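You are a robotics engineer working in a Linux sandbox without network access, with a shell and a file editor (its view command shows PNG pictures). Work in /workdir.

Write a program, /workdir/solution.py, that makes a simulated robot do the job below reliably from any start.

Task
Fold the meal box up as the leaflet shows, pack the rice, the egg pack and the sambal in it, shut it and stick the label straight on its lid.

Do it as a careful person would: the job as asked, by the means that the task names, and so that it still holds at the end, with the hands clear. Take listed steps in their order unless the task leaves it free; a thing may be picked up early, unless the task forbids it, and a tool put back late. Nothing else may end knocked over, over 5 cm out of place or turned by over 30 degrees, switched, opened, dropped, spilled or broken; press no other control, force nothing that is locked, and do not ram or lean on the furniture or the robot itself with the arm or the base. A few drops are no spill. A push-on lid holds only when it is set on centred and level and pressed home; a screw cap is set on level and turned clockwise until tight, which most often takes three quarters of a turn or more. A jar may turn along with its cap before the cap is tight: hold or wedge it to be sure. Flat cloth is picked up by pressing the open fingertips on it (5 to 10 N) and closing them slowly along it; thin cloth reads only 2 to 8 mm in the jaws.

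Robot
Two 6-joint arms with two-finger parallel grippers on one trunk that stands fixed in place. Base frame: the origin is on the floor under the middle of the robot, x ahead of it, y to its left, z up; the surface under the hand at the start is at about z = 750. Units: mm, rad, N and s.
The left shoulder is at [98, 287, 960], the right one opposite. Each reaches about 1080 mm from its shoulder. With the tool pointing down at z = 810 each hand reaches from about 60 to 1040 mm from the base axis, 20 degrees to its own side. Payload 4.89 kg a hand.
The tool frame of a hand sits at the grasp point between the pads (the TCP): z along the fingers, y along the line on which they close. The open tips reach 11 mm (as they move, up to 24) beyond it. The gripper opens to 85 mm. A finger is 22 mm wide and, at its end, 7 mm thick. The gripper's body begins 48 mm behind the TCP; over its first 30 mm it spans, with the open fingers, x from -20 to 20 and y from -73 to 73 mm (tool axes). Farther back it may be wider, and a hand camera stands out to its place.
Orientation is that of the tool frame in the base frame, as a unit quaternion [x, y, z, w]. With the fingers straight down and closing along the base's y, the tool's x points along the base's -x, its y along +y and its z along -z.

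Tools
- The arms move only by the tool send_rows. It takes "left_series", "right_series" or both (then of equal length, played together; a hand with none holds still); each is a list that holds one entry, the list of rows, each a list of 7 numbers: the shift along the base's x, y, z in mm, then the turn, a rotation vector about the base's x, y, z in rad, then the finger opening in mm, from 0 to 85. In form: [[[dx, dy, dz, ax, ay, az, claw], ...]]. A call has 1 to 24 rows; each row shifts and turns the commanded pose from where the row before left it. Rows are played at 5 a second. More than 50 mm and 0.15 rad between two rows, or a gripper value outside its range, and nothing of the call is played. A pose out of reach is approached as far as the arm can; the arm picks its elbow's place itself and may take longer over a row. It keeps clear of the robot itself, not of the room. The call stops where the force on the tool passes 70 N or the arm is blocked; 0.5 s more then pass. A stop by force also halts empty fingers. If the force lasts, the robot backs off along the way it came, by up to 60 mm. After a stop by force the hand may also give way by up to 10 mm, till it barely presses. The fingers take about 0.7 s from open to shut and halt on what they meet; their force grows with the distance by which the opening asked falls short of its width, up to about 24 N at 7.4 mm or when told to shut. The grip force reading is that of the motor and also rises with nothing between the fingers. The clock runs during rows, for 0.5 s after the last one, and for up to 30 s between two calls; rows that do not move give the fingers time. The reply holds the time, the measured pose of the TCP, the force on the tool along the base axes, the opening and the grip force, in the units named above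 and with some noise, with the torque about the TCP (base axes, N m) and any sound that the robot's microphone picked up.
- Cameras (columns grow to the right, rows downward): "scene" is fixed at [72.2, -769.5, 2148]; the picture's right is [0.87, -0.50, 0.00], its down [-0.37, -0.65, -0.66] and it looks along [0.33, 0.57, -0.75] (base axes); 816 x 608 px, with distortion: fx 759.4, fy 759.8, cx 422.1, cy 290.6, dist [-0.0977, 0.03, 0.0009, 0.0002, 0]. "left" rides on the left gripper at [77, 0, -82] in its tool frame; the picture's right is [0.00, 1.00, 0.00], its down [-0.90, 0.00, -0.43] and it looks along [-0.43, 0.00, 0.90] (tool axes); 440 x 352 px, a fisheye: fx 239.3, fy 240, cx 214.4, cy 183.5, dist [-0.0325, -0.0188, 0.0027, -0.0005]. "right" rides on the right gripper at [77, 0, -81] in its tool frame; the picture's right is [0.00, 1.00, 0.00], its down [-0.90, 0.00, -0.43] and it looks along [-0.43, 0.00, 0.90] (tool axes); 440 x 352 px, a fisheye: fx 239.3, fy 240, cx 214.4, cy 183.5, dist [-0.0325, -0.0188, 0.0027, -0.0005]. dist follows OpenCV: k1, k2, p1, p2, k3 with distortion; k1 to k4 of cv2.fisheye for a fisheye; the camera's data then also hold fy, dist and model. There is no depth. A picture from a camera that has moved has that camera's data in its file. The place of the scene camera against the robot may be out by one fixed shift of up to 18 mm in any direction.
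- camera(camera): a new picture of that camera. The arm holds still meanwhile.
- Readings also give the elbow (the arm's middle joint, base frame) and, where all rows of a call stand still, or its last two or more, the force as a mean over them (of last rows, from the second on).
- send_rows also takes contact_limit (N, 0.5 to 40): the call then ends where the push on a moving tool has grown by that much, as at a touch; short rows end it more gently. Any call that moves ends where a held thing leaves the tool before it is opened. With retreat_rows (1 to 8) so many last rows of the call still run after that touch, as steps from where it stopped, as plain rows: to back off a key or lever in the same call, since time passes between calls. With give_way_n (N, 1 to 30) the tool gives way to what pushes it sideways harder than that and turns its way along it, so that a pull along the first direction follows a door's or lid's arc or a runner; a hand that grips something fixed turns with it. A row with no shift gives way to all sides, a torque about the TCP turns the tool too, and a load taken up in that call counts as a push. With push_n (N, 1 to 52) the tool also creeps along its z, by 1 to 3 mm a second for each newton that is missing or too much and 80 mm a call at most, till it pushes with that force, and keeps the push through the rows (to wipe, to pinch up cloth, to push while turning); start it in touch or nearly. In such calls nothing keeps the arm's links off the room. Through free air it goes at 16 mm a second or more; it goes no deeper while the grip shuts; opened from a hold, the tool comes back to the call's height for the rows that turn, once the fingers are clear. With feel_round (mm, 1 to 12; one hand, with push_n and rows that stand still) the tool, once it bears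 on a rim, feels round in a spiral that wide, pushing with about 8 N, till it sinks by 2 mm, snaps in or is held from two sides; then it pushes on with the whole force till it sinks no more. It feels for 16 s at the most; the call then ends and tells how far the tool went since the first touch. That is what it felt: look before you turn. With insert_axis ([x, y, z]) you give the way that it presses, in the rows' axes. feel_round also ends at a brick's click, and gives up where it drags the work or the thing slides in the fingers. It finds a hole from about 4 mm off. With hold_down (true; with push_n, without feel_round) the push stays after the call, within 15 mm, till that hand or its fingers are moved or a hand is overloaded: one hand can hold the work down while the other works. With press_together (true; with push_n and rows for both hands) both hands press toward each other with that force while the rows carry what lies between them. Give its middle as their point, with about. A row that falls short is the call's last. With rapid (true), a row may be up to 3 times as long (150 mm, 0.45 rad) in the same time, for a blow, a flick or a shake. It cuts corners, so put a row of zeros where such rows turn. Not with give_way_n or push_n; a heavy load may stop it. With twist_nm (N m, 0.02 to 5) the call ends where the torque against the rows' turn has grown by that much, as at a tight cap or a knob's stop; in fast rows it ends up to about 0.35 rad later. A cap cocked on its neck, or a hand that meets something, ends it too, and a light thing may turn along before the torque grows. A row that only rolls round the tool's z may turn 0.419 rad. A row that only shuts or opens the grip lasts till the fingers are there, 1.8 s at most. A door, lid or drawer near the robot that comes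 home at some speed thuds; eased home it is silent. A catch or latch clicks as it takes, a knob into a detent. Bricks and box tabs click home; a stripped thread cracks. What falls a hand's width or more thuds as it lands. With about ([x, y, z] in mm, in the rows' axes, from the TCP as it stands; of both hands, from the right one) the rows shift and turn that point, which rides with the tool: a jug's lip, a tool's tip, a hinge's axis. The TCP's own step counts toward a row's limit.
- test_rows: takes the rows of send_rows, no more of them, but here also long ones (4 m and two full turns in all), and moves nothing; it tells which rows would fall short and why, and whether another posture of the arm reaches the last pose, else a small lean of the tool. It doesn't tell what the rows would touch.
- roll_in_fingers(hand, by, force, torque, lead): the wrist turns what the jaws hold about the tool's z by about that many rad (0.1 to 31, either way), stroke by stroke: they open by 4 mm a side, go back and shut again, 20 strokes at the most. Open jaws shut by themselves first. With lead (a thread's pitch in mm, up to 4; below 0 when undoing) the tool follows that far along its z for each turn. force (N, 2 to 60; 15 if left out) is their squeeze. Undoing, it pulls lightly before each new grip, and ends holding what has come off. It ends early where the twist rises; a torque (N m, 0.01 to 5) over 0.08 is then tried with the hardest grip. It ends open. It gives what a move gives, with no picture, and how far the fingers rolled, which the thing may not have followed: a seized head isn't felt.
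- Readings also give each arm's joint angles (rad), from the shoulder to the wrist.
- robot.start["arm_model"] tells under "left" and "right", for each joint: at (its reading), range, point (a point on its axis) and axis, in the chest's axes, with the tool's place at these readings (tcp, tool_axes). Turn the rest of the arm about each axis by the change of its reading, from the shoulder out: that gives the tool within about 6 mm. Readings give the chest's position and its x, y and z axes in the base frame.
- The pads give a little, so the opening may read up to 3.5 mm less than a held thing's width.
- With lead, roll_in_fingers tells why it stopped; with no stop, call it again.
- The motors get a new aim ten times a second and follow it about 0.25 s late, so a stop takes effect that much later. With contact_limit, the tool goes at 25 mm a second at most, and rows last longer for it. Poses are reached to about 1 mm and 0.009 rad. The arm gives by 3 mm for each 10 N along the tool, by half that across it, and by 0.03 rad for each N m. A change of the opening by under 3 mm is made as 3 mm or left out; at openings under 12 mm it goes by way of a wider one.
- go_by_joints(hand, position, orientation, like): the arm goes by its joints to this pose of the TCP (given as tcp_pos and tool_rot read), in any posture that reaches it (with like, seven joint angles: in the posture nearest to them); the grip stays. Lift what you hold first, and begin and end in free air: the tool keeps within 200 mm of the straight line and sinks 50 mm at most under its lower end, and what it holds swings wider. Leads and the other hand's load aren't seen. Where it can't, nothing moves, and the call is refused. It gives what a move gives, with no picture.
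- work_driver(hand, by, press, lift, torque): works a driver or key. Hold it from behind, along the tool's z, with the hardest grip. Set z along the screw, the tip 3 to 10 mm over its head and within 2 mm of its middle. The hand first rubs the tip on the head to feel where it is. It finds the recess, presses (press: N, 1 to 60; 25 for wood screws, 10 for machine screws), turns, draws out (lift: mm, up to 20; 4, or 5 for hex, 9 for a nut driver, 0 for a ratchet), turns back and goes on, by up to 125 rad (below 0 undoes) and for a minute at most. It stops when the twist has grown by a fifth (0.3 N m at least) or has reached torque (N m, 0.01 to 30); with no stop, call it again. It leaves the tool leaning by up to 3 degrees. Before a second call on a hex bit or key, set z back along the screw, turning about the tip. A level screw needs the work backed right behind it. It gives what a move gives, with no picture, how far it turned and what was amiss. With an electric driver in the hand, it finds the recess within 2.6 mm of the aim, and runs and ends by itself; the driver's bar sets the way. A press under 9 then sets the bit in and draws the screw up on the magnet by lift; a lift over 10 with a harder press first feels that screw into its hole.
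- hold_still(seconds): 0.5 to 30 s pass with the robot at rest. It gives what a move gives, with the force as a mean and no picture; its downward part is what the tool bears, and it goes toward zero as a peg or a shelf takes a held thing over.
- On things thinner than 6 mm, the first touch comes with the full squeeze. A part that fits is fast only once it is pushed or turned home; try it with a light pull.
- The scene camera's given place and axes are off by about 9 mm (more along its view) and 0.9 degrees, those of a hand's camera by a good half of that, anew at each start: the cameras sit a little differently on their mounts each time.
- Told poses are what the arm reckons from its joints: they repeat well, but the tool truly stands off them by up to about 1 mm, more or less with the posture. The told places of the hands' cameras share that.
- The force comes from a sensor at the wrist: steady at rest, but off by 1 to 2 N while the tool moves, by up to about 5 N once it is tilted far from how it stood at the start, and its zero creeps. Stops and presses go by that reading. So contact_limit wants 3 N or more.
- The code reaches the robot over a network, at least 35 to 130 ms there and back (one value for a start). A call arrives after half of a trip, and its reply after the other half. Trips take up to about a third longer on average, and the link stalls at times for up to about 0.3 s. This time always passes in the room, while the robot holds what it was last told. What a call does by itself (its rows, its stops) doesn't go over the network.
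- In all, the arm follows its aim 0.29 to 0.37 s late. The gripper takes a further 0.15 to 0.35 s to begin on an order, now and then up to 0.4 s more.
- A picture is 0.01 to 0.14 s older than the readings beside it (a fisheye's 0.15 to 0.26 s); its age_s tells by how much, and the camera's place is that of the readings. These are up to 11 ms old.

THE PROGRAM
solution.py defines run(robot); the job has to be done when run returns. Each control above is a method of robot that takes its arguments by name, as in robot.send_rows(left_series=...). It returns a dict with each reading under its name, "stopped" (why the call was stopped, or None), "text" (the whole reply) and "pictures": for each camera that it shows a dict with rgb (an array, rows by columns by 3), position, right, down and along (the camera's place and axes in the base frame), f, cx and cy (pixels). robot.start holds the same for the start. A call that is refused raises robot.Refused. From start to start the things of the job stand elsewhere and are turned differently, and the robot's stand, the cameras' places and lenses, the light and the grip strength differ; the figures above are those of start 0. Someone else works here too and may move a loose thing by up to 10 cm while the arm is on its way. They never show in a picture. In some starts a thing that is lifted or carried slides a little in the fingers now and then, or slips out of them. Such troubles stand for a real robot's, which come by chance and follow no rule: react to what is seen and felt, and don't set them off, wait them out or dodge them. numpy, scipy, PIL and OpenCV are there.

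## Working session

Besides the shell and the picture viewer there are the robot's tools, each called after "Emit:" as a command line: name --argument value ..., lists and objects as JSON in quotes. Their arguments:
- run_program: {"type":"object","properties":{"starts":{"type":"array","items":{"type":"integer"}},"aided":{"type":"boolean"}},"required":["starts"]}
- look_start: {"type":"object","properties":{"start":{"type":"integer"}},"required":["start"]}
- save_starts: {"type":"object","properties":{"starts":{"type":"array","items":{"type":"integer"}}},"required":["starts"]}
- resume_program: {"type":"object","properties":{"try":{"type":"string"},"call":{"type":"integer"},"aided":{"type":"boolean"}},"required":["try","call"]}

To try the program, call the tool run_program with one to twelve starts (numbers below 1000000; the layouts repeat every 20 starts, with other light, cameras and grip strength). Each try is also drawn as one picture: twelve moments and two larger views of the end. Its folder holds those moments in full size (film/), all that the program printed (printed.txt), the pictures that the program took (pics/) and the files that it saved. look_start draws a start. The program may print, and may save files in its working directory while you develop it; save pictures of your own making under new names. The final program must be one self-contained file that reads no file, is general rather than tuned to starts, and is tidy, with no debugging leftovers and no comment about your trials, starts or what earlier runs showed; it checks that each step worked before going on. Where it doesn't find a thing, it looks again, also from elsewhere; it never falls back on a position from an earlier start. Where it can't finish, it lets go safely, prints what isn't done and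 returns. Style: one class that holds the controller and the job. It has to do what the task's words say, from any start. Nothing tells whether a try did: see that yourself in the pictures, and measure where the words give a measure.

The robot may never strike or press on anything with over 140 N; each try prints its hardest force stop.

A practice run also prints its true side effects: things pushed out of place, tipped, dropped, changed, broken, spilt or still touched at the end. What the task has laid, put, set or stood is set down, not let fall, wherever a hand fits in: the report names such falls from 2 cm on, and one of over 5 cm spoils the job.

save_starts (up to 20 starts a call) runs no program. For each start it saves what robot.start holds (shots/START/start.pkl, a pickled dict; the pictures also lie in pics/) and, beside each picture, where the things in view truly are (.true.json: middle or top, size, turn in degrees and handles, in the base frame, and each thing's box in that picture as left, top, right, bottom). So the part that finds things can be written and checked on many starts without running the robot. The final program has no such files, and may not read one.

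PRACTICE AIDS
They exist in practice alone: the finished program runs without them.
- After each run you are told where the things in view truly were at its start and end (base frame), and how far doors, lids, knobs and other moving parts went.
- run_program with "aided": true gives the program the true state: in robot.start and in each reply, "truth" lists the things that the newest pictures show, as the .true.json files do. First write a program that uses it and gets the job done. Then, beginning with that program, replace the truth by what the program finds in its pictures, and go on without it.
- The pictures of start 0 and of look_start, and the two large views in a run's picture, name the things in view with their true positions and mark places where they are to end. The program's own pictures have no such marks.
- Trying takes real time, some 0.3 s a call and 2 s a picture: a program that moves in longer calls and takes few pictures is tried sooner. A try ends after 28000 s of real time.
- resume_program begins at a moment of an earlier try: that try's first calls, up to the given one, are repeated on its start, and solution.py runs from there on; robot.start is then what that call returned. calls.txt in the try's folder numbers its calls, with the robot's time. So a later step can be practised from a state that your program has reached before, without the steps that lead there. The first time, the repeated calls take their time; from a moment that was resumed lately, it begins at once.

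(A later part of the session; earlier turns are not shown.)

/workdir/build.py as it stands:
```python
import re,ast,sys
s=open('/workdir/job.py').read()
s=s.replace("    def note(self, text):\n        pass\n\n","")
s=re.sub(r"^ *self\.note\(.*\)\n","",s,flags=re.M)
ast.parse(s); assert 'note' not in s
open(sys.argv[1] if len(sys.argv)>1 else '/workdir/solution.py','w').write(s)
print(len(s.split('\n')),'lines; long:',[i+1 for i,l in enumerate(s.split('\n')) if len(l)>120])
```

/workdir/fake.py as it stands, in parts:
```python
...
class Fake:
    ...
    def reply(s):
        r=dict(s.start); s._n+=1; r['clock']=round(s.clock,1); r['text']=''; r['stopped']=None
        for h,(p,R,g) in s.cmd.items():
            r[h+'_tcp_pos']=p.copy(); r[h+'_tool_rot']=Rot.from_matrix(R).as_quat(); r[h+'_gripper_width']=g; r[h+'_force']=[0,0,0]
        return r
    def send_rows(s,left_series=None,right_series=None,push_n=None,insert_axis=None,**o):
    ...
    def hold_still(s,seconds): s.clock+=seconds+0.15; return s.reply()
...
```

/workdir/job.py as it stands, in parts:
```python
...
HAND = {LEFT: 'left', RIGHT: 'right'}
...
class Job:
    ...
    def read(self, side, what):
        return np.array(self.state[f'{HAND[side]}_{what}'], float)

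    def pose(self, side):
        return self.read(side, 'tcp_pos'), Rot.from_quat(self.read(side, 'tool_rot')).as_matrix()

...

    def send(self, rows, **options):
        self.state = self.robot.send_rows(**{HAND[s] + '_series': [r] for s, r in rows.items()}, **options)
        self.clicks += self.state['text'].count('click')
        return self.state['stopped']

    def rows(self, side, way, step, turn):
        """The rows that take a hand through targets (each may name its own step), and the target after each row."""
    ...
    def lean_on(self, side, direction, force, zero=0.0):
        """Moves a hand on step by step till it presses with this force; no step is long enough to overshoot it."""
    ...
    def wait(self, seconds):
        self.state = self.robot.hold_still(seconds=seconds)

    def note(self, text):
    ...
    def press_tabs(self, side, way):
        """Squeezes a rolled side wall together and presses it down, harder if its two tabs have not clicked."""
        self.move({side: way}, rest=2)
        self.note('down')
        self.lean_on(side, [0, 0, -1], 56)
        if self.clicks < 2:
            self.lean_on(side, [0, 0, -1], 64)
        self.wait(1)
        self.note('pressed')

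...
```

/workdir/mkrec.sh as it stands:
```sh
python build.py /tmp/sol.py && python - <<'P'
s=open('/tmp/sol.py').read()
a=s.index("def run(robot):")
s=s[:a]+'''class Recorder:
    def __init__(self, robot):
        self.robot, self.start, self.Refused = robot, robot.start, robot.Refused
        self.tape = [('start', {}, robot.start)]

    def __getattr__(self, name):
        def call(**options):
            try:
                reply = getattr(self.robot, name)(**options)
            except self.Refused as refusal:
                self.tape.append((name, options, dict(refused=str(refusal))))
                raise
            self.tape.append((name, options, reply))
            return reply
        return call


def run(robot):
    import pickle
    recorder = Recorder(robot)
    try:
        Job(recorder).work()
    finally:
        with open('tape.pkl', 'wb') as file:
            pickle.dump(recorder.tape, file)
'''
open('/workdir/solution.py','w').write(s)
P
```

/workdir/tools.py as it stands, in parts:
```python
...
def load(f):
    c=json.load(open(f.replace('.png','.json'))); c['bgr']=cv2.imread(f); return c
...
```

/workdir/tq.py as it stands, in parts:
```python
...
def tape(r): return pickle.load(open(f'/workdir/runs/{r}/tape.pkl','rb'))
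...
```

```bash
cd /workdir; cat > q7.py <<'P'
import sys,glob,os,pickle,numpy as np
from multiprocessing import Pool
def one(run):
    t=pickle.load(open(f'runs/{run}/tape.pkl','rb')); out=[]; prev=None
    for i,(nm,k,x) in enumerate(t):
        if 'text' not in x or nm=='camera': continue
        if 'click' in x['text']:
            h='left' if 'left_series' in k else 'right'
            out.append(f"{i}{h[0]} x{x['text'].count('click')} {prev[h+'_force'][2]:.0f}->{x[h+'_force'][2]:.0f}")
        if 'passed its limit' in x['text']: out.append(f'STOP{i}')
        if 'thud' in x['text']: out.append(f'thud{i}')
        prev=x
    return run+' '+'; '.join(out)
runs=[os.path.basename(d) for p in sys.argv[1:] for d in sorted(glob.glob('runs/'+p)) if os.path.exists(d+'/tape.pkl')]
with Pool(6) as p: print('\n'.join(p.map(one,runs,1)))
P
python q7.py '063_*' '071_*' '072_*'
```

```text
063_start21 256l x2 30->39; 295r x2 8->28
063_start24 246l x2 7->26; 308r x2 3->27
063_start25 240l x2 22->35; 279r x2 24->38; thud342
063_start28 253l x2 4->26; 291r x2 6->5
063_start32 251l x2 8->26; 292r x2 23->38
063_start34 254l x2 26->41; 293r x2 9->4
063_start35 
063_start37 252l x2 25->39; 289r x2 7->28
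063_start42 247l x2 10->25; 285r x2 27->38
063_start43 STOP253; STOP299; STOP345; STOP391
063_start47 255l x2 43->5; 306r x2 7->29
063_start58 295l x2 52->54; 331r x2 34->40
071_start200 255l x2 4->26; 293r x2 6->4
071_start201 277l x2 30->41; 316r x2 5->28
071_start202 259l x2 6->25; 298r x2 4->4
071_start203 321l x2 28->42; 359r x2 10->23
071_start206 282l x2 42->46; 331r x2 6->23
071_start207 290l x2 44->4; 339r x2 3->3
071_start209 255l x2 40->44; thud262; thud337; thud374
071_start210 269l x2 7->2; 317r x2 4->28
071_start211 314l x2 40->47; 353r x2 6->28
071_start213 278l x2 51->55; 316r x2 24->36
071_start216 253l x2 9->22; thud335
071_start219 273l x2 5->24; 328r x2 8->25
072_start303 293l x2 7->24; 336r x2 53->56
072_start304 265l x2 29->40; 303r x2 31->40
072_start305 256l x2 7->26; 296r x2 6->26
072_start308 STOP127; 290l x2 9->26; 331r x2 6->25
072_start309 251l x2 8->24; 315r x2 40->47
072_start311 313l x2 40->47; 351r x2 31->45
072_start312 276l x2 24->38; 315r x2 15->22
072_start314 263l x2 38->28; 301r x2 6->24
072_start315 258l x2 11->24; 313r x2 53->58; STOP317
072_start316 257l x2 6->24; 307r x2 6->24
072_start317 337l x2 6->26; 374r x2 27->39
072_start318 263l x2 10->23; 313r x2 8->23
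```

```bash
cd /workdir; python - <<'P'
s=open('job.py').read()
def rep(a,b):
    global s
    assert s.count(a)==1,a
    s=s.replace(a,b)
rep('''    def send(self, rows, **options):
        self.state = self.robot.send_rows(**{HAND[s] + '_series': [r] for s, r in rows.items()}, **options)
        self.clicks += self.state['text'].count('click')
        return self.state['stopped']
''','''    def heed(self, reply):
        """Keeps a reply's readings and counts the clicks heard; tells why the call was stopped, if it was."""
        self.state = reply
        self.clicks += reply['text'].count('click')
        return reply['stopped']

    def send(self, rows, **options):
        return self.heed(self.robot.send_rows(**{HAND[s] + '_series': [r] for s, r in rows.items()}, **options))
''')
rep('''        self.state = self.robot.hold_still(seconds=seconds)
''','''        if self.heed(self.robot.hold_still(seconds=seconds)):
            self.aim = {s: self.pose(s) for s in HAND}
''')
rep('''        self.lean_on(side, [0, 0, -1], 56)
        if self.clicks < 2:
            self.lean_on(side, [0, 0, -1], 64)
        self.wait(1)
''','''        for force in (44, 53, 59, 64):
            if self.clicks < 2:
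                self.lean_on(side, [0, 0, -1], force)
        self.wait(1)
''')
rep('''presses it down, harder if its two tabs have not clicked."""''','''presses it down, ever harder till its two tabs click."""''')
open('job.py','w').write(s)
P
cp job.py job_073.py; sh mkrec.sh; python -c "import solution"; python - <<'P'
import pickle
t=pickle.load(open('/workdir/runs/072_start315/tape.pkl','rb')); print(repr(t[317][2]['stopped']))
P
OMP_NUM_THREADS=1 timeout 500 python t2.py 0 17 | grep -v "^The"; df -h /workdir | tail -1
```

```text
1381 lines; long: []
'stopped (right hand): the force on the tool passed its limit at 70 N (the readings are from after the stop); the commanded pose is now the measured one'
/dev/vda        252G   10G   72G  13% /multiprocessing.pool.RemoteTraceback: 
"""
Traceback (most recent call last):
  File "/workdir/t2.py", line 40, in one
    f=Fake(n); d=D(f); f.job=d; d.work(); T=f.T; seen={}
                                ~~~~~~^^
  File "/workdir/job.py", line 1417, in work
    while steps and self.ensure(*steps[0]):
                    ~~~~~~~~~~~^^^^^^^^^^^
  File "/workdir/job.py", line 1386, in ensure
    finished = self.attempt(name, step)
  File "/workdir/job.py", line 1376, in attempt
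    action()
    ~~~~~~^^
  File "/workdir/job.py", line 687, in survey
    if self.calibrate():
       ~~~~~~~~~~~~~~^^
  File "/workdir/job.py", line 708, in calibrate
    fit_pads(views[-4:])
    ~~~~~~~~^^^^^^^^^^^^
  File "/workdir/job.py", line 296, in fit_pads
    position, axes = views[0]['hand']
                     ~~~~~~~~^^^^^^^^
TypeError: 'int' object is not subscriptable
"""

The above exception was the direct cause of the following exception:

Traceback (most recent call last):
  File "/workdir/t2.py", line 79, in <module>
    for r in p.imap(one,[int(a) for a in sys.argv[1:]] or range(20)): print(r,flush=True)
             ~~~~~~^^^^^^^^^^^^^^^^^^^^^^^^^^^^^^^^^^^^^^^^^^^^^^^^^
TypeError: 'int' object is not subscriptable
```

Emit:
run_program --starts '[417,400,401,402,403,404,406,407,410,413,415,419]'

```text
start 417: the program ran to its end; ended at 801 s after 503 calls; force stops 0; side effects: none; picture: runs/073_start417/film.png
truly, at the start (base frame, mm): meal box middle [429.0, 26.0, 751.0], turned -85.0 degrees; rice middle [709.0, 490.0, 768.0], turned 129.0 degrees; meal box inside top [433.0, 26.0, 753.0], turned -85.0 degrees; egg pack middle [643.0, 437.0, 768.0], turned 129.0 degrees; sambal middle [580.0, 387.0, 767.0], turned 129.0 degrees; label middle [613.0, -328.0, 825.0], turned -105.0 degrees; meal box right back ear middle [536.0, -87.0, 751.0], turned to 0.0 degrees (shut 90.0, open 0.0); meal box right lid wing middle [631.0, -70.0, 751.0], turned to 0.0 degrees (shut 90.0, open 0.0); meal box back wall middle [526.0, 35.0, 751.0], turned to -0.0 degrees (shut 90.0, open 0.0); meal box lid middle [621.0, 44.0, 751.0], turned to -0.0 degrees (shut 90.0, open 0.0); meal box right outer wall middle [442.0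, -109.0, 751.0], turned to -0.0 degrees (shut 90.0, open 0.0); meal box right wall top middle [445.0, -148.0, 751.0], turned to 0.0 degrees (shut 90.0, open 0.0); meal box right inner wall middle [449.0, -187.0, 751.0], turned to 0.0 degrees (shut 90.0, open 0.0); meal box tuck flap middle [712.0, 52.0, 751.0], turned to -0.0 degrees (shut 90.0, open 0.0); meal box right front ear middle [345.0, -105.0, 751.0], turned to -0.0 degrees (shut 90.0, open 0.0); meal box left back ear middle [513.0, 156.0, 751.0], turned to 0.0 degrees (shut 90.0, open 0.0)
truly, at the end (base frame, mm): label middle [516.0, -12.0, 824.0], turned -95.0 degrees; meal box left wall top middle [527.0, 104.0, 824.0], turned to 91.8 degrees (shut 90.0, open 0.0); meal box right wall top middle [509.0, -86.0, 824.0], turned to 91.6 degrees (shut 90.0, open 0.0); meal box left outer wall middle [528.0, 107.0, 788.0], turned to 89.6 degrees (shut 90.0, open 0.0); meal box right outer wall middle [509.0, -89.0, 788.0], turned to 89.6 degrees (shut 90.0, open 0.0); meal box right lid wing middle [511.0, -78.0, 795.0], turned to 89.2 degrees (shut 90.0, open 0.0); meal box left inner wall middle [527.0, 100.0, 788.0], turned to 87.7 degrees (shut 90.0, open 0.0); meal box right inner wall middle [509.0, -82.0, 788.0], turned to 87.8 degrees (shut 90.0, open 0.0); label feeder middle [649.0, -338.0, 787.0], turned -105.0 degrees; meal box lid middle [519.0, 9.0, 822.0], turned to 91.5 degrees (shut 90.0, open 0.0); meal board middle [639.0, 434.0, 765.0], turned 129.0 degrees; meal box front wall middle [457.0, 15.0, 788.0], turned to 89.4 degrees (shut 90.0, open 0.0)
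truly, parts that move: meal box right back ear turns from 90 (shut) to 0 (open) degrees: 0 at the start, -44.5 to 151.3 on the way, 89.6 at the end; meal box right lid wing turns from 90 (shut) to 0 (open) degrees: 0 at the start, 0 to 149.6 on the way, 89.2 at the end; meal box back wall turns from 90 (shut) to 0 (open) degrees: -0 at the start, -0 to 153 on the way, 90.8 at the end; meal box lid turns from 90 (shut) to 0 (open) degrees: -0 at the start, -2 to 91.5 on the way, 91.5 at the end; meal box right outer wall turns from 90 (shut) to 0 (open) degrees: -0 at the start, -0.1 to 90.4 on the way, 89.6 at the end; meal box right wall top turns from 90 (shut) to 0 (open) degrees: 0 at the start, -0.4 to 92.8 on the way, 91.6 at the end; meal box right inner wall turns from 90 (shut) to 0 (open) degrees: 0 at the start, 0 to 136.4 on the way, 87.8 at the end; meal box tuck flap turns from 90 (shut) to 0 (open) degrees: -0 at the start, -1.1 to 117.7 on the way, 88.1 at the end
The label lies 0 mm and 0.4 degrees from its place.
The box is packed, shut and labelled.

start 400: the program ran to its end; ended at 878 s after 554 calls; force stops 0; side effects: none; picture: runs/073_start400/film.png
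truly, at the start (base frame, mm): meal box middle [505.0, 119.0, 751.0], turned -92.0 degrees; rice middle [712.0, 333.0, 768.0], turned 15.0 degrees; meal box inside top [509.0, 119.0, 753.0], turned -92.0 degrees; egg pack middle [690.0, 415.0, 768.0], turned 15.0 degrees; sambal middle [670.0, 493.0, 767.0], turned 15.0 degrees; label middle [673.0, -202.0, 825.0], turned -94.0 degrees; meal box right back ear middle [596.0, -6.0, 751.0], turned to 0.0 degrees (shut 90.0, open 0.0); meal box right outer wall middle [500.0, -16.0, 751.0], turned to -0.0 degrees (shut 90.0, open 0.0); meal box right wall top middle [499.0, -56.0, 751.0], turned to 0.0 degrees (shut 90.0, open 0.0); meal box right inner wall middle [498.0, -95.0, 751.0], turned to 0.0 degrees (shut 90.0, open 0.0); meal box back wall middle [602.0, 116.0, 751.0], turned to -0.0 degrees (shut 90.0, open 0.0); meal box right lid wing middle [693.0, -2.0, 751.0], turned to 0.0 degrees (shut 90.0, open 0.0); meal box right front ear middle [405.0, 0.0, 751.0], turned to -0.0 degrees (shut 90.0, open 0.0); meal box lid middle [697.0, 112.0, 751.0], turned to -0.0 degrees (shut 90.0, open 0.0); meal board middle [689.0, 420.0, 765.0], turned 15.0 degrees; meal box front wall middle [408.0, 122.0, 751.0], turned to 0.0 degrees (shut 90.0, open 0.0)
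truly, at the end (base frame, mm): label middle [521.0, -20.0, 824.0], turned -90.0 degrees; meal box left wall top middle [520.0, 94.0, 824.0], turned to 90.8 degrees (shut 90.0, open 0.0); meal box right wall top middle [520.0, -97.0, 824.0], turned to 93.3 degrees (shut 90.0, open 0.0); meal box left outer wall middle [520.0, 97.0, 788.0], turned to 89.6 degrees (shut 90.0, open 0.0); meal box right outer wall middle [520.0, -100.0, 788.0], turned to 89.6 degrees (shut 90.0, open 0.0); meal box left lid wing middle [522.0, 86.0, 795.0], turned to 89.2 degrees (shut 90.0, open 0.0); meal box right lid wing middle [522.0, -89.0, 795.0], turned to 89.2 degrees (shut 90.0, open 0.0); meal box left inner wall middle [520.0, 90.0, 788.0], turned to 88.6 degrees (shut 90.0, open 0.0); meal box right inner wall middle [520.0, -93.0, 788.0], turned to 86.2 degrees (shut 90.0, open 0.0); label feeder middle [710.0, -204.0, 787.0], turned -94.0 degrees; meal box lid middle [521.0, -1.0, 822.0], turned to 91.5 degrees (shut 90.0, open 0.0); meal box front wall middle [459.0, -1.0, 788.0], turned to 89.4 degrees (shut 90.0, open 0.0); meal box tuck flap middle [463.0, -1.0, 787.0], turned to 88.1 degrees (shut 90.0, open 0.0); meal box back wall middle [580.0, -1.0, 788.0], turned to 90.8 degrees (shut 90.0, open 0.0); meal board middle [689.0, 420.0, 765.0], turned 15.0 degrees
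truly, parts that move: meal box right back ear turns from 90 (shut) to 0 (open) degrees: 0 at the start, -42.5 to 146.8 on the way, 89.6 at the end; meal box right outer wall turns from 90 (shut) to 0 (open) degrees: -0 at the start, -0.3 to 90.4 on the way, 89.6 at the end; meal box right wall top turns from 90 (shut) to 0 (open) degrees: 0 at the start, -0.6 to 94.6 on the way, 93.3 at the end; meal box right inner wall turns from 90 (shut) to 0 (open) degrees: 0 at the start, 0 to 136.1 on the way, 86.2 at the end; meal box back wall turns from 90 (shut) to 0 (open) degrees: -0 at the start, -0 to 152.4 on the way, 90.8 at the end; meal box right lid wing turns from 90 (shut) to 0 (open) degrees: 0 at the start, 0 to 150 on the way, 89.2 at the end; meal box right front ear turns from 90 (shut) to 0 (open) degrees: -0 at the start, -29.8 to 151.6 on the way, 89.5 at the end; meal box lid turns from 90 (shut) to 0 (open) degrees: -0 at the start, -0.5 to 91.5 on the way, 91.5 at the end
The label lies 2 mm and 0.3 degrees from its place.
The box is packed, shut and labelled.

start 401: the program ran to its end; ended at 820 s after 531 calls; force stops 0; side effects: none; picture: runs/073_start401/film.png
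truly, at the start (base frame, mm): meal box middle [425.0, -20.0, 751.0], turned -104.0 degrees; rice middle [581.0, 323.0, 768.0], turned -95.0 degrees; meal box inside top [429.0, -20.0, 753.0], turned -104.0 degrees; egg pack middle [666.0, 315.0, 768.0], turned -95.0 degrees; sambal middle [745.0, 307.0, 767.0], turned -95.0 degrees; label middle [609.0, -349.0, 825.0], turned -59.0 degrees; meal board middle [671.0, 314.0, 765.0], turned -95.0 degrees; label feeder middle [640.0, -330.0, 787.0], turned -59.0 degrees; meal box right lid wing middle [585.0, -176.0, 751.0], turned to 0.0 degrees (shut 90.0, open 0.0); meal box tuck flap middle [701.0, -87.0, 751.0], turned to -0.0 degrees (shut 90.0, open 0.0); meal box lid middle [612.0, -65.0, 751.0], turned to -0.0 degrees (shut 90.0, open 0.0); meal box right back ear middle [489.0, -161.0, 751.0], turned to 0.0 degrees (shut 90.0, open 0.0); meal box back wall middle [519.0, -42.0, 751.0], turned to -0.0 degrees (shut 90.0, open 0.0); meal box left inner wall middle [475.0, 189.0, 751.0], turned to 0.0 degrees (shut 90.0, open 0.0); meal box leaflet middle [925.0, -73.0, 883.0], turned -82.0 degrees; meal box left wall top middle [466.0, 150.0, 751.0], turned to 0.0 degrees (shut 90.0, open 0.0)
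truly, at the end (base frame, mm): label middle [511.0, -58.0, 824.0], turned -94.0 degrees; meal box left wall top middle [516.0, 60.0, 825.0], turned to 88.2 degrees (shut 90.0, open 0.0); meal box right wall top middle [506.0, -130.0, 824.0], turned to 91.2 degrees (shut 90.0, open 0.0); meal box left outer wall middle [516.0, 63.0, 788.0], turned to 89.6 degrees (shut 90.0, open 0.0); meal box right outer wall middle [506.0, -134.0, 788.0], turned to 89.6 degrees (shut 90.0, open 0.0); meal box left lid wing middle [517.0, 52.0, 795.0], turned to 89.2 degrees (shut 90.0, open 0.0); meal box right lid wing middle [508.0, -123.0, 795.0], turned to 89.2 degrees (shut 90.0, open 0.0); meal box left inner wall middle [516.0, 56.0, 789.0], turned to 91.3 degrees (shut 90.0, open 0.0); meal box right inner wall middle [507.0, -127.0, 788.0], turned to 88.3 degrees (shut 90.0, open 0.0); label feeder middle [640.0, -330.0, 787.0], turned -59.0 degrees; meal box lid middle [512.0, -35.0, 822.0], turned to 91.5 degrees (shut 90.0, open 0.0); meal board middle [671.0, 314.0, 765.0], turned -95.0 degrees; meal box front wall middle [450.0, -32.0, 788.0], turned to 89.4 degrees (shut 90.0, open 0.0); meal box tuck flap middle [453.0, -32.0, 787.0], turned to 88.1 degrees (shut 90.0, open 0.0)
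truly, parts that move: meal box right lid wing turns from 90 (shut) to 0 (open) degrees: 0 at the start, 0 to 150.6 on the way, 89.2 at the end; meal box tuck flap turns from 90 (shut) to 0 (open) degrees: -0 at the start, -1.8 to 118.1 on the way, 88.1 at the end; meal box lid turns from 90 (shut) to 0 (open) degrees: -0 at the start, -0.3 to 91.5 on the way, 91.5 at the end; meal box right back ear turns from 90 (shut) to 0 (open) degrees: 0 at the start, -48.2 to 149.7 on the way, 89.5 at the end; meal box back wall turns from 90 (shut) to 0 (open) degrees: -0 at the start, -0 to 153.8 on the way, 90.8 at the end; meal box left inner wall turns from 90 (shut) to 0 (open) degrees: 0 at the start, 0 to 135.7 on the way, 91.3 at the end; meal box left wall top turns from 90 (shut) to 0 (open) degrees: 0 at the start, -0.5 to 90 on the way, 88.2 at the end; meal box right inner wall turns from 90 (shut) to 0 (open) degrees: 0 at the start, 0 to 137.1 on the way, 88.3 at the end
The label lies 2 mm and 1.3 degrees from its place.
The box is packed, shut and labelled.

start 402: the program ran to its end; ended at 824 s after 502 calls; force stops 0; side effects: none; picture: runs/073_start402/film.png
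truly, at the start (base frame, mm): meal box middle [476.0, -20.0, 751.0], turned -101.0 degrees; rice middle [637.0, 351.0, 768.0], turned -102.0 degrees; meal box inside top [480.0, -20.0, 753.0], turned -101.0 degrees; egg pack middle [720.0, 334.0, 768.0], turned -102.0 degrees; sambal middle [799.0, 318.0, 767.0], turned -102.0 degrees; label middle [625.0, -317.0, 825.0], turned -110.0 degrees; label feeder middle [660.0, -329.0, 787.0], turned -110.0 degrees; meal box right lid wing middle [642.0, -169.0, 751.0], turned to 0.0 degrees (shut 90.0, open 0.0); meal box right back ear middle [546.0, -158.0, 751.0], turned to 0.0 degrees (shut 90.0, open 0.0); meal box lid middle [665.0, -57.0, 751.0], turned to -0.0 degrees (shut 90.0, open 0.0); meal box tuck flap middle [754.0, -75.0, 751.0], turned to -0.0 degrees (shut 90.0, open 0.0); meal box back wall middle [571.0, -39.0, 751.0], turned to -0.0 degrees (shut 90.0, open 0.0); meal box right outer wall middle [450.0, -152.0, 751.0], turned to -0.0 degrees (shut 90.0, open 0.0); meal box right wall top middle [442.0, -191.0, 751.0], turned to 0.0 degrees (shut 90.0, open 0.0); meal box left inner wall middle [517.0, 190.0, 751.0], turned to 0.0 degrees (shut 90.0, open 0.0); meal box right inner wall middle [434.0, -230.0, 751.0], turned to 0.0 degrees (shut 90.0, open 0.0)
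truly, at the end (base frame, mm): label middle [520.0, -2.0, 824.0], turned -89.0 degrees; meal box left wall top middle [517.0, 112.0, 824.0], turned to 91.0 degrees (shut 90.0, open 0.0); meal box right wall top middle [521.0, -78.0, 824.0], turned to 92.5 degrees (shut 90.0, open 0.0); meal box left outer wall middle [517.0, 115.0, 788.0], turned to 89.6 degrees (shut 90.0, open 0.0); meal box right outer wall middle [521.0, -82.0, 788.0], turned to 89.6 degrees (shut 90.0, open 0.0); meal box left lid wing middle [519.0, 104.0, 795.0], turned to 89.2 degrees (shut 90.0, open 0.0); meal box right lid wing middle [523.0, -70.0, 795.0], turned to 89.2 degrees (shut 90.0, open 0.0); meal box left inner wall middle [517.0, 108.0, 788.0], turned to 88.4 degrees (shut 90.0, open 0.0); meal box right inner wall middle [521.0, -75.0, 788.0], turned to 87.0 degrees (shut 90.0, open 0.0); label feeder middle [660.0, -329.0, 787.0], turned -110.0 degrees; meal box lid middle [520.0, 17.0, 822.0], turned to 91.5 degrees (shut 90.0, open 0.0); meal box front wall middle [458.0, 16.0, 788.0], turned to 89.4 degrees (shut 90.0, open 0.0); meal board middle [725.0, 333.0, 765.0], turned -102.0 degrees
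truly, parts that move: meal box right lid wing turns from 90 (shut) to 0 (open) degrees: 0 at the start, 0 to 150.1 on the way, 89.2 at the end; meal box right back ear turns from 90 (shut) to 0 (open) degrees: 0 at the start, -38.9 to 147.9 on the way, 89.6 at the end; meal box lid turns from 90 (shut) to 0 (open) degrees: -0 at the start, -1.4 to 91.5 on the way, 91.5 at the end; meal box tuck flap turns from 90 (shut) to 0 (open) degrees: -0 at the start, -0.7 to 119.1 on the way, 88.1 at the end; meal box back wall turns from 90 (shut) to 0 (open) degrees: -0 at the start, -0 to 151.4 on the way, 90.8 at the end; meal box right outer wall turns from 90 (shut) to 0 (open) degrees: -0 at the start, -0 to 90.4 on the way, 89.6 at the end; meal box right wall top turns from 90 (shut) to 0 (open) degrees: 0 at the start, -0.5 to 93.8 on the way, 92.5 at the end; meal box left inner wall turns from 90 (shut) to 0 (open) degrees: 0 at the start, 0 to 136.4 on the way, 88.4 at the end
The label lies 1 mm and 0.6 degrees from its place.
The box is packed, shut and labelled.

start 403: the program ran to its end; ended at 837 s after 535 calls; force stops 0; side effects: none; picture: runs/073_start403/film.png
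truly, at the start (base frame, mm): meal box middle [642.0, 77.0, 751.0], turned -119.0 degrees; rice middle [561.0, 445.0, 768.0], turned -101.0 degrees; meal box inside top [646.0, 75.0, 753.0], turned -119.0 degrees; egg pack middle [645.0, 429.0, 768.0], turned -101.0 degrees; sambal middle [723.0, 414.0, 767.0], turned -101.0 degrees; label middle [739.0, -235.0, 825.0], turned -75.0 degrees; meal box right inner wall middle [539.0, -111.0, 751.0], turned to 0.0 degrees (shut 90.0, open 0.0); meal box right wall top middle [558.0, -76.0, 751.0], turned to 0.0 degrees (shut 90.0, open 0.0); meal box right outer wall middle [577.0, -41.0, 751.0], turned to -0.0 degrees (shut 90.0, open 0.0); meal box right back ear middle [667.0, -76.0, 751.0], turned to 0.0 degrees (shut 90.0, open 0.0); meal board middle [650.0, 428.0, 765.0], turned -101.0 degrees; meal box right front ear middle [500.0, 16.0, 751.0], turned to -0.0 degrees (shut 90.0, open 0.0); meal box right lid wing middle [756.0, -116.0, 751.0], turned to 0.0 degrees (shut 90.0, open 0.0); label feeder middle [774.0, -226.0, 787.0], turned -75.0 degrees; meal box back wall middle [727.0, 30.0, 751.0], turned to -0.0 degrees (shut 90.0, open 0.0); meal box left front ear middle [618.0, 230.0, 751.0], turned to -0.0 degrees (shut 90.0, open 0.0)
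truly, at the end (base frame, mm): label middle [613.0, 35.0, 824.0], turned -101.0 degrees; meal box right wall top middle [598.0, -42.0, 825.0], turned to 82.7 degrees (shut 90.0, open 0.0); meal box left wall top middle [634.0, 145.0, 824.0], turned to 90.5 degrees (shut 90.0, open 0.0); meal box right outer wall middle [598.0, -45.0, 788.0], turned to 89.7 degrees (shut 90.0, open 0.0); meal box left outer wall middle [635.0, 149.0, 788.0], turned to 89.6 degrees (shut 90.0, open 0.0); meal box right lid wing middle [601.0, -34.0, 795.0], turned to 89.2 degrees (shut 90.0, open 0.0); meal box left lid wing middle [634.0, 137.0, 795.0], turned to 89.2 degrees (shut 90.0, open 0.0); meal box right inner wall middle [599.0, -38.0, 789.0], turned to 96.7 degrees (shut 90.0, open 0.0); meal box left inner wall middle [633.0, 142.0, 788.0], turned to 89.0 degrees (shut 90.0, open 0.0); meal board middle [650.0, 428.0, 765.0], turned -101.0 degrees; meal box lid middle [617.0, 52.0, 822.0], turned to 91.5 degrees (shut 90.0, open 0.0); label feeder middle [774.0, -226.0, 787.0], turned -75.0 degrees; meal box front wall middle [556.0, 63.0, 788.0], turned to 89.4 degrees (shut 90.0, open 0.0); meal box back wall middle [675.0, 41.0, 788.0], turned to 90.8 degrees (shut 90.0, open 0.0)
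truly, parts that move: meal box right inner wall turns from 90 (shut) to 0 (open) degrees: 0 at the start, 0 to 136.7 on the way, 96.7 at the end; meal box right wall top turns from 90 (shut) to 0 (open) degrees: 0 at the start, -0.7 to 83.6 on the way, 82.7 at the end; meal box right outer wall turns from 90 (shut) to 0 (open) degrees: -0 at the start, -0 to 90.3 on the way, 89.7 at the end; meal box right back ear turns from 90 (shut) to 0 (open) degrees: 0 at the start, -37.6 to 147.1 on the way, 89.6 at the end; meal box right front ear turns from 90 (shut) to 0 (open) degrees: -0 at the start, -10 to 149.9 on the way, 89.5 at the end; meal box right lid wing turns from 90 (shut) to 0 (open) degrees: 0 at the start, 0 to 150.2 on the way, 89.2 at the end; meal box back wall turns from 90 (shut) to 0 (open) degrees: -0 at the start, -0 to 151.1 on the way, 90.8 at the end; meal box left front ear turns from 90 (shut) to 0 (open) degrees: -0 at the start, -27.7 to 154.8 on the way, 89.5 at the end
The label lies 2 mm and 0.6 degrees from its place.
The box is packed, shut and labelled.

start 404: the program ran to its end; ended at 795 s after 516 calls; force stops 0; side effects: none; picture: runs/073_start404/film.png
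truly, at the start (base frame, mm): meal box middle [539.0, 93.0, 751.0], turned -85.0 degrees; rice middle [567.0, 423.0, 768.0], turned -104.0 degrees; meal box inside top [543.0, 94.0, 753.0], turned -85.0 degrees; egg pack middle [650.0, 401.0, 768.0], turned -104.0 degrees; sambal middle [727.0, 381.0, 767.0], turned -104.0 degrees; label middle [629.0, -336.0, 825.0], turned -57.0 degrees; meal board middle [654.0, 400.0, 765.0], turned -104.0 degrees; meal box left inner wall middle [522.0, 307.0, 751.0], turned to 0.0 degrees (shut 90.0, open 0.0); meal box left wall top middle [525.0, 268.0, 751.0], turned to 0.0 degrees (shut 90.0, open 0.0); meal box right wall top middle [553.0, -81.0, 751.0], turned to 0.0 degrees (shut 90.0, open 0.0); meal box right inner wall middle [556.0, -120.0, 751.0], turned to 0.0 degrees (shut 90.0, open 0.0); meal box right outer wall middle [550.0, -41.0, 751.0], turned to -0.0 degrees (shut 90.0, open 0.0); meal box left outer wall middle [528.0, 228.0, 751.0], turned to -0.0 degrees (shut 90.0, open 0.0); meal box right front ear middle [454.0, -36.0, 751.0], turned to -0.0 degrees (shut 90.0, open 0.0); meal box right back ear middle [644.0, -21.0, 751.0], turned to 0.0 degrees (shut 90.0, open 0.0); meal box left back ear middle [625.0, 223.0, 751.0], turned to 0.0 degrees (shut 90.0, open 0.0)
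truly, at the end (base frame, mm): label middle [546.0, 28.0, 824.0], turned -92.0 degrees; meal box left wall top middle [552.0, 144.0, 824.0], turned to 90.5 degrees (shut 90.0, open 0.0); meal box right wall top middle [544.0, -46.0, 825.0], turned to 89.8 degrees (shut 90.0, open 0.0); meal box left outer wall middle [552.0, 147.0, 788.0], turned to 89.6 degrees (shut 90.0, open 0.0); meal box right outer wall middle [544.0, -50.0, 788.0], turned to 89.6 degrees (shut 90.0, open 0.0); meal box right lid wing middle [546.0, -39.0, 795.0], turned to 89.2 degrees (shut 90.0, open 0.0); meal box left inner wall middle [552.0, 140.0, 788.0], turned to 88.9 degrees (shut 90.0, open 0.0); label feeder middle [660.0, -316.0, 787.0], turned -57.0 degrees; meal board middle [654.0, 400.0, 765.0], turned -104.0 degrees; meal box lid middle [549.0, 49.0, 822.0], turned to 91.5 degrees (shut 90.0, open 0.0); meal box front wall middle [487.0, 51.0, 788.0], turned to 89.4 degrees (shut 90.0, open 0.0); meal box back wall middle [608.0, 46.0, 788.0], turned to 90.8 degrees (shut 90.0, open 0.0)
truly, parts that move: meal box left inner wall turns from 90 (shut) to 0 (open) degrees: 0 at the start, 0 to 137.3 on the way, 88.9 at the end; meal box left wall top turns from 90 (shut) to 0 (open) degrees: 0 at the start, -0.5 to 92.2 on the way, 90.5 at the end; meal box right wall top turns from 90 (shut) to 0 (open) degrees: 0 at the start, -0.4 to 91.2 on the way, 89.8 at the end; meal box right inner wall turns from 90 (shut) to 0 (open) degrees: 0 at the start, 0 to 135.4 on the way, 89.6 at the end; meal box right outer wall turns from 90 (shut) to 0 (open) degrees: -0 at the start, -0.2 to 90.4 on the way, 89.6 at the end; meal box left outer wall turns from 90 (shut) to 0 (open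) degrees: -0 at the start, -0.1 to 90.3 on the way, 89.6 at the end; meal box right front ear turns from 90 (shut) to 0 (open) degrees: -0 at the start, -10 to 155.4 on the way, 89.5 at the end; meal box right back ear turns from 90 (shut) to 0 (open) degrees: 0 at the start, -46.1 to 151 on the way, 89.5 at the end
Trouble (pack the egg pack): the egg pack has been moved
The label lies 1 mm and 0.1 degrees from its place.
The box is packed, shut and labelled.

start 406: the program ran to its end; ended at 839 s after 522 calls; force stops 0; side effects: none; picture: runs/073_start406/film.png
truly, at the start (base frame, mm): meal box middle [422.0, 36.0, 751.0], turned -87.0 degrees; rice middle [573.0, 299.0, 768.0], turned -12.0 degrees; meal box inside top [426.0, 36.0, 753.0], turned -87.0 degrees; egg pack middle [590.0, 382.0, 768.0], turned -12.0 degrees; sambal middle [607.0, 460.0, 767.0], turned -12.0 degrees; label middle [501.0, -329.0, 825.0], turned -92.0 degrees; meal board middle [591.0, 387.0, 765.0], turned -12.0 degrees; meal box right back ear middle [525.0, -80.0, 751.0], turned to 0.0 degrees (shut 90.0, open 0.0); meal box right lid wing middle [621.0, -67.0, 751.0], turned to 0.0 degrees (shut 90.0, open 0.0); meal box back wall middle [519.0, 42.0, 751.0], turned to -0.0 degrees (shut 90.0, open 0.0); meal box lid middle [614.0, 47.0, 751.0], turned to -0.0 degrees (shut 90.0, open 0.0); meal box right outer wall middle [430.0, -99.0, 751.0], turned to -0.0 degrees (shut 90.0, open 0.0); meal box right wall top middle [432.0, -139.0, 751.0], turned to 0.0 degrees (shut 90.0, open 0.0); meal box right inner wall middle [435.0, -178.0, 751.0], turned to 0.0 degrees (shut 90.0, open 0.0); meal box tuck flap middle [706.0, 53.0, 751.0],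 turned to -0.0 degrees (shut 90.0, open 0.0); label feeder middle [538.0, -331.0, 787.0], turned -92.0 degrees
truly, at the end (base frame, mm): label middle [575.0, 12.0, 824.0], turned -76.0 degrees; meal box right wall top middle [595.0, -61.0, 825.0], turned to 86.7 degrees (shut 90.0, open 0.0); meal box left wall top middle [545.0, 123.0, 825.0], turned to 88.6 degrees (shut 90.0, open 0.0); meal box right outer wall middle [596.0, -64.0, 788.0], turned to 89.6 degrees (shut 90.0, open 0.0); meal box left outer wall middle [544.0, 126.0, 788.0], turned to 89.6 degrees (shut 90.0, open 0.0); meal box left lid wing middle [549.0, 116.0, 795.0], turned to 89.2 degrees (shut 90.0, open 0.0); label feeder middle [538.0, -331.0, 787.0], turned -92.0 degrees; meal box right inner wall middle [594.0, -57.0, 789.0], turned to 92.7 degrees (shut 90.0, open 0.0); meal box left inner wall middle [546.0, 119.0, 789.0], turned to 90.8 degrees (shut 90.0, open 0.0); meal board middle [591.0, 387.0, 765.0], turned -12.0 degrees; meal box lid middle [571.0, 31.0, 822.0], turned to 91.5 degrees (shut 90.0, open 0.0); meal box front wall middle [512.0, 15.0, 788.0], turned to 89.4 degrees (shut 90.0, open 0.0); meal box leaflet middle [905.0, 5.0, 883.0], turned -90.0 degrees
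truly, parts that move: meal box right back ear turns from 90 (shut) to 0 (open) degrees: 0 at the start, -40.8 to 149.7 on the way, 89.6 at the end; meal box right lid wing turns from 90 (shut) to 0 (open) degrees: 0 at the start, 0 to 151.4 on the way, 89.2 at the end; meal box back wall turns from 90 (shut) to 0 (open) degrees: -0 at the start, -0 to 151.9 on the way, 90.8 at the end; meal box lid turns from 90 (shut) to 0 (open) degrees: -0 at the start, -1 to 91.5 on the way, 91.5 at the end; meal box right outer wall turns from 90 (shut) to 0 (open) degrees: -0 at the start, -0.1 to 90.4 on the way, 89.6 at the end; meal box right wall top turns from 90 (shut) to 0 (open) degrees: 0 at the start, -0.5 to 87.7 on the way, 86.7 at the end; meal box right inner wall turns from 90 (shut) to 0 (open) degrees: 0 at the start, 0 to 135.7 on the way, 92.7 at the end; meal box tuck flap turns from 90 (shut) to 0 (open) degrees: -0 at the start, -1 to 119 on the way, 88.1 at the end
The label lies 3 mm and 0.8 degrees from its place.
The box is packed, shut and labelled.

start 407: the program ran to its end; ended at 811 s after 521 calls; force stops 0; side effects: none; picture: runs/073_start407/film.png
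truly, at the start (base frame, mm): meal box middle [376.0, -76.0, 751.0], turned -86.0 degrees; rice middle [647.0, 336.0, 768.0], turned 163.0 degrees; meal box inside top [380.0, -76.0, 753.0], turned -86.0 degrees; egg pack middle [622.0, 255.0, 768.0], turned 163.0 degrees; sambal middle [598.0, 179.0, 767.0], turned 163.0 degrees; label middle [530.0, -462.0, 825.0], turned -79.0 degrees; meal box right lid wing middle [576.0, -177.0, 751.0], turned to 0.0 degrees (shut 90.0, open 0.0); meal board middle [620.0, 250.0, 765.0], turned 163.0 degrees; meal box right back ear middle [480.0, -191.0, 751.0], turned to 0.0 degrees (shut 90.0, open 0.0); meal box lid middle [568.0, -63.0, 751.0], turned to -0.0 degrees (shut 90.0, open 0.0); meal box tuck flap middle [660.0, -57.0, 751.0], turned to -0.0 degrees (shut 90.0, open 0.0); meal box back wall middle [473.0, -70.0, 751.0], turned to -0.0 degrees (shut 90.0, open 0.0); meal box right outer wall middle [385.0, -211.0, 751.0], turned to -0.0 degrees (shut 90.0, open 0.0); meal box right wall top middle [388.0, -250.0, 751.0], turned to 0.0 degrees (shut 90.0, open 0.0); meal box right inner wall middle [390.0, -290.0, 751.0], turned to 0.0 degrees (shut 90.0, open 0.0); meal box leaflet middle [882.0, -105.0, 883.0], turned -88.0 degrees
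truly, at the end (base frame, mm): label middle [520.0, -84.0, 824.0], turned -105.0 degrees; meal box right wall top middle [501.0, -157.0, 825.0], turned to 82.5 degrees (shut 90.0, open 0.0); meal box left wall top middle [550.0, 27.0, 825.0], turned to 88.6 degrees (shut 90.0, open 0.0); meal box right outer wall middle [500.0, -160.0, 788.0], turned to 89.7 degrees (shut 90.0, open 0.0); meal box left outer wall middle [551.0, 30.0, 788.0], turned to 89.6 degrees (shut 90.0, open 0.0); meal board middle [620.0, 250.0, 765.0], turned 163.0 degrees; meal box right lid wing middle [505.0, -150.0, 795.0], turned to 89.2 degrees (shut 90.0, open 0.0); meal box left lid wing middle [549.0, 19.0, 795.0], turned to 89.2 degrees (shut 90.0, open 0.0); meal box right inner wall middle [502.0, -153.0, 789.0], turned to 96.9 degrees (shut 90.0, open 0.0); meal box left inner wall middle [549.0, 23.0, 789.0], turned to 90.8 degrees (shut 90.0, open 0.0); label feeder middle [567.0, -455.0, 787.0], turned -79.0 degrees; meal box lid middle [526.0, -65.0, 822.0], turned to 91.5 degrees (shut 90.0, open 0.0); meal box front wall middle [466.0, -49.0, 788.0], turned to 89.4 degrees (shut 90.0, open 0.0); meal box back wall middle [583.0, -80.0, 788.0], turned to 90.8 degrees (shut 90.0, open 0.0); meal box leaflet middle [882.0, -105.0, 883.0], turned -88.0 degrees
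truly, parts that move: meal box right lid wing turns from 90 (shut) to 0 (open) degrees: 0 at the start, 0 to 151.1 on the way, 89.2 at the end; meal box right back ear turns from 90 (shut) to 0 (open) degrees: 0 at the start, -40.9 to 151 on the way, 89.6 at the end; meal box lid turns from 90 (shut) to 0 (open) degrees: -0 at the start, -1.1 to 91.5 on the way, 91.5 at the end; meal box tuck flap turns from 90 (shut) to 0 (open) degrees: -0 at the start, -1.5 to 120.4 on the way, 88.1 at the end; meal box back wall turns from 90 (shut) to 0 (open) degrees: -0 at the start, -0 to 151.9 on the way, 90.8 at the end; meal box right outer wall turns from 90 (shut) to 0 (open) degrees: -0 at the start, -0 to 90.3 on the way, 89.7 at the end; meal box right wall top turns from 90 (shut) to 0 (open) degrees: 0 at the start, -0.1 to 83.5 on the way, 82.5 at the end; meal box right inner wall turns from 90 (shut) to 0 (open) degrees: 0 at the start, 0 to 135.3 on the way, 96.9 at the end
The label lies 1 mm and 0.0 degrees from its place.
The box is packed, shut and labelled.

start 410: the program ran to its end; ended at 781 s after 501 calls; force stops 0; side effects: none; picture: runs/073_start410/film.png
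truly, at the start (base frame, mm): meal box middle [488.0, 66.0, 751.0], turned -109.0 degrees; rice middle [543.0, 419.0, 768.0], turned -100.0 degrees; meal box inside top [492.0, 65.0, 753.0], turned -109.0 degrees; egg pack middle [626.0, 405.0, 768.0], turned -100.0 degrees; sambal middle [705.0, 391.0, 767.0], turned -100.0 degrees; label middle [631.0, -290.0, 825.0], turned -96.0 degrees; meal box right back ear middle [538.0, -81.0, 751.0], turned to 0.0 degrees (shut 90.0, open 0.0); meal box back wall middle [580.0, 34.0, 751.0], turned to -0.0 degrees (shut 90.0, open 0.0); meal board middle [631.0, 404.0, 765.0], turned -100.0 degrees; meal box right lid wing middle [632.0, -106.0, 751.0], turned to 0.0 degrees (shut 90.0, open 0.0); meal box lid middle [670.0, 2.0, 751.0], turned to -0.0 degrees (shut 90.0, open 0.0); meal box right outer wall middle [443.0, -61.0, 751.0], turned to -0.0 degrees (shut 90.0, open 0.0); meal box right wall top middle [430.0, -99.0, 751.0], turned to 0.0 degrees (shut 90.0, open 0.0); meal box right inner wall middle [417.0, -136.0, 751.0], turned to 0.0 degrees (shut 90.0, open 0.0); meal box left back ear middle [619.0, 150.0, 751.0], turned to 0.0 degrees (shut 90.0, open 0.0); meal box tuck flap middle [756.0, -28.0, 751.0], turned to -0.0 degrees (shut 90.0, open 0.0)
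truly, at the end (base frame, mm): label middle [539.0, 31.0, 824.0], turned -95.0 degrees; meal box right wall top middle [533.0, -46.0, 824.0], turned to 91.6 degrees (shut 90.0, open 0.0); meal box left wall top middle [548.0, 144.0, 824.0], turned to 92.2 degrees (shut 90.0, open 0.0); meal box right outer wall middle [532.0, -49.0, 788.0], turned to 89.6 degrees (shut 90.0, open 0.0); meal box right lid wing middle [535.0, -38.0, 795.0], turned to 89.2 degrees (shut 90.0, open 0.0); meal box left outer wall middle [548.0, 147.0, 788.0], turned to 89.6 degrees (shut 90.0, open 0.0); meal box left lid wing middle [549.0, 136.0, 795.0], turned to 89.2 degrees (shut 90.0, open 0.0); meal box right inner wall middle [533.0, -42.0, 788.0], turned to 87.9 degrees (shut 90.0, open 0.0); meal box left inner wall middle [548.0, 140.0, 788.0], turned to 87.3 degrees (shut 90.0, open 0.0); label feeder middle [667.0, -294.0, 787.0], turned -96.0 degrees; meal board middle [631.0, 404.0, 765.0], turned -100.0 degrees; meal box lid middle [541.0, 49.0, 822.0], turned to 91.5 degrees (shut 90.0, open 0.0); meal box front wall middle [480.0, 54.0, 788.0], turned to 89.4 degrees (shut 90.0, open 0.0)
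truly, parts that move: meal box right back ear turns from 90 (shut) to 0 (open) degrees: 0 at the start, -46.6 to 151.1 on the way, 89.5 at the end; meal box back wall turns from 90 (shut) to 0 (open) degrees: -0 at the start, -0 to 153.6 on the way, 90.8 at the end; meal box right lid wing turns from 90 (shut) to 0 (open) degrees: 0 at the start, 0 to 150.5 on the way, 89.2 at the end; meal box lid turns from 90 (shut) to 0 (open) degrees: -0 at the start, -2.4 to 91.5 on the way, 91.5 at the end; meal box right outer wall turns from 90 (shut) to 0 (open) degrees: -0 at the start, -0 to 90.4 on the way, 89.6 at the end; meal box right wall top turns from 90 (shut) to 0 (open) degrees: 0 at the start, -0.6 to 92.9 on the way, 91.6 at the end; meal box right inner wall turns from 90 (shut) to 0 (open) degrees: 0 at the start, 0 to 136.8 on the way, 87.9 at the end; meal box left back ear turns from 90 (shut) to 0 (open) degrees: 0 at the start, -46.6 to 151.1 on the way, 89.6 at the end
The label lies 2 mm and 0.1 degrees from its place.
The box is packed, shut and labelled.

start 413: the program ran to its end; ended at 587 s after 382 calls; force stops 0; side effects: none; picture: runs/073_start413/film.png
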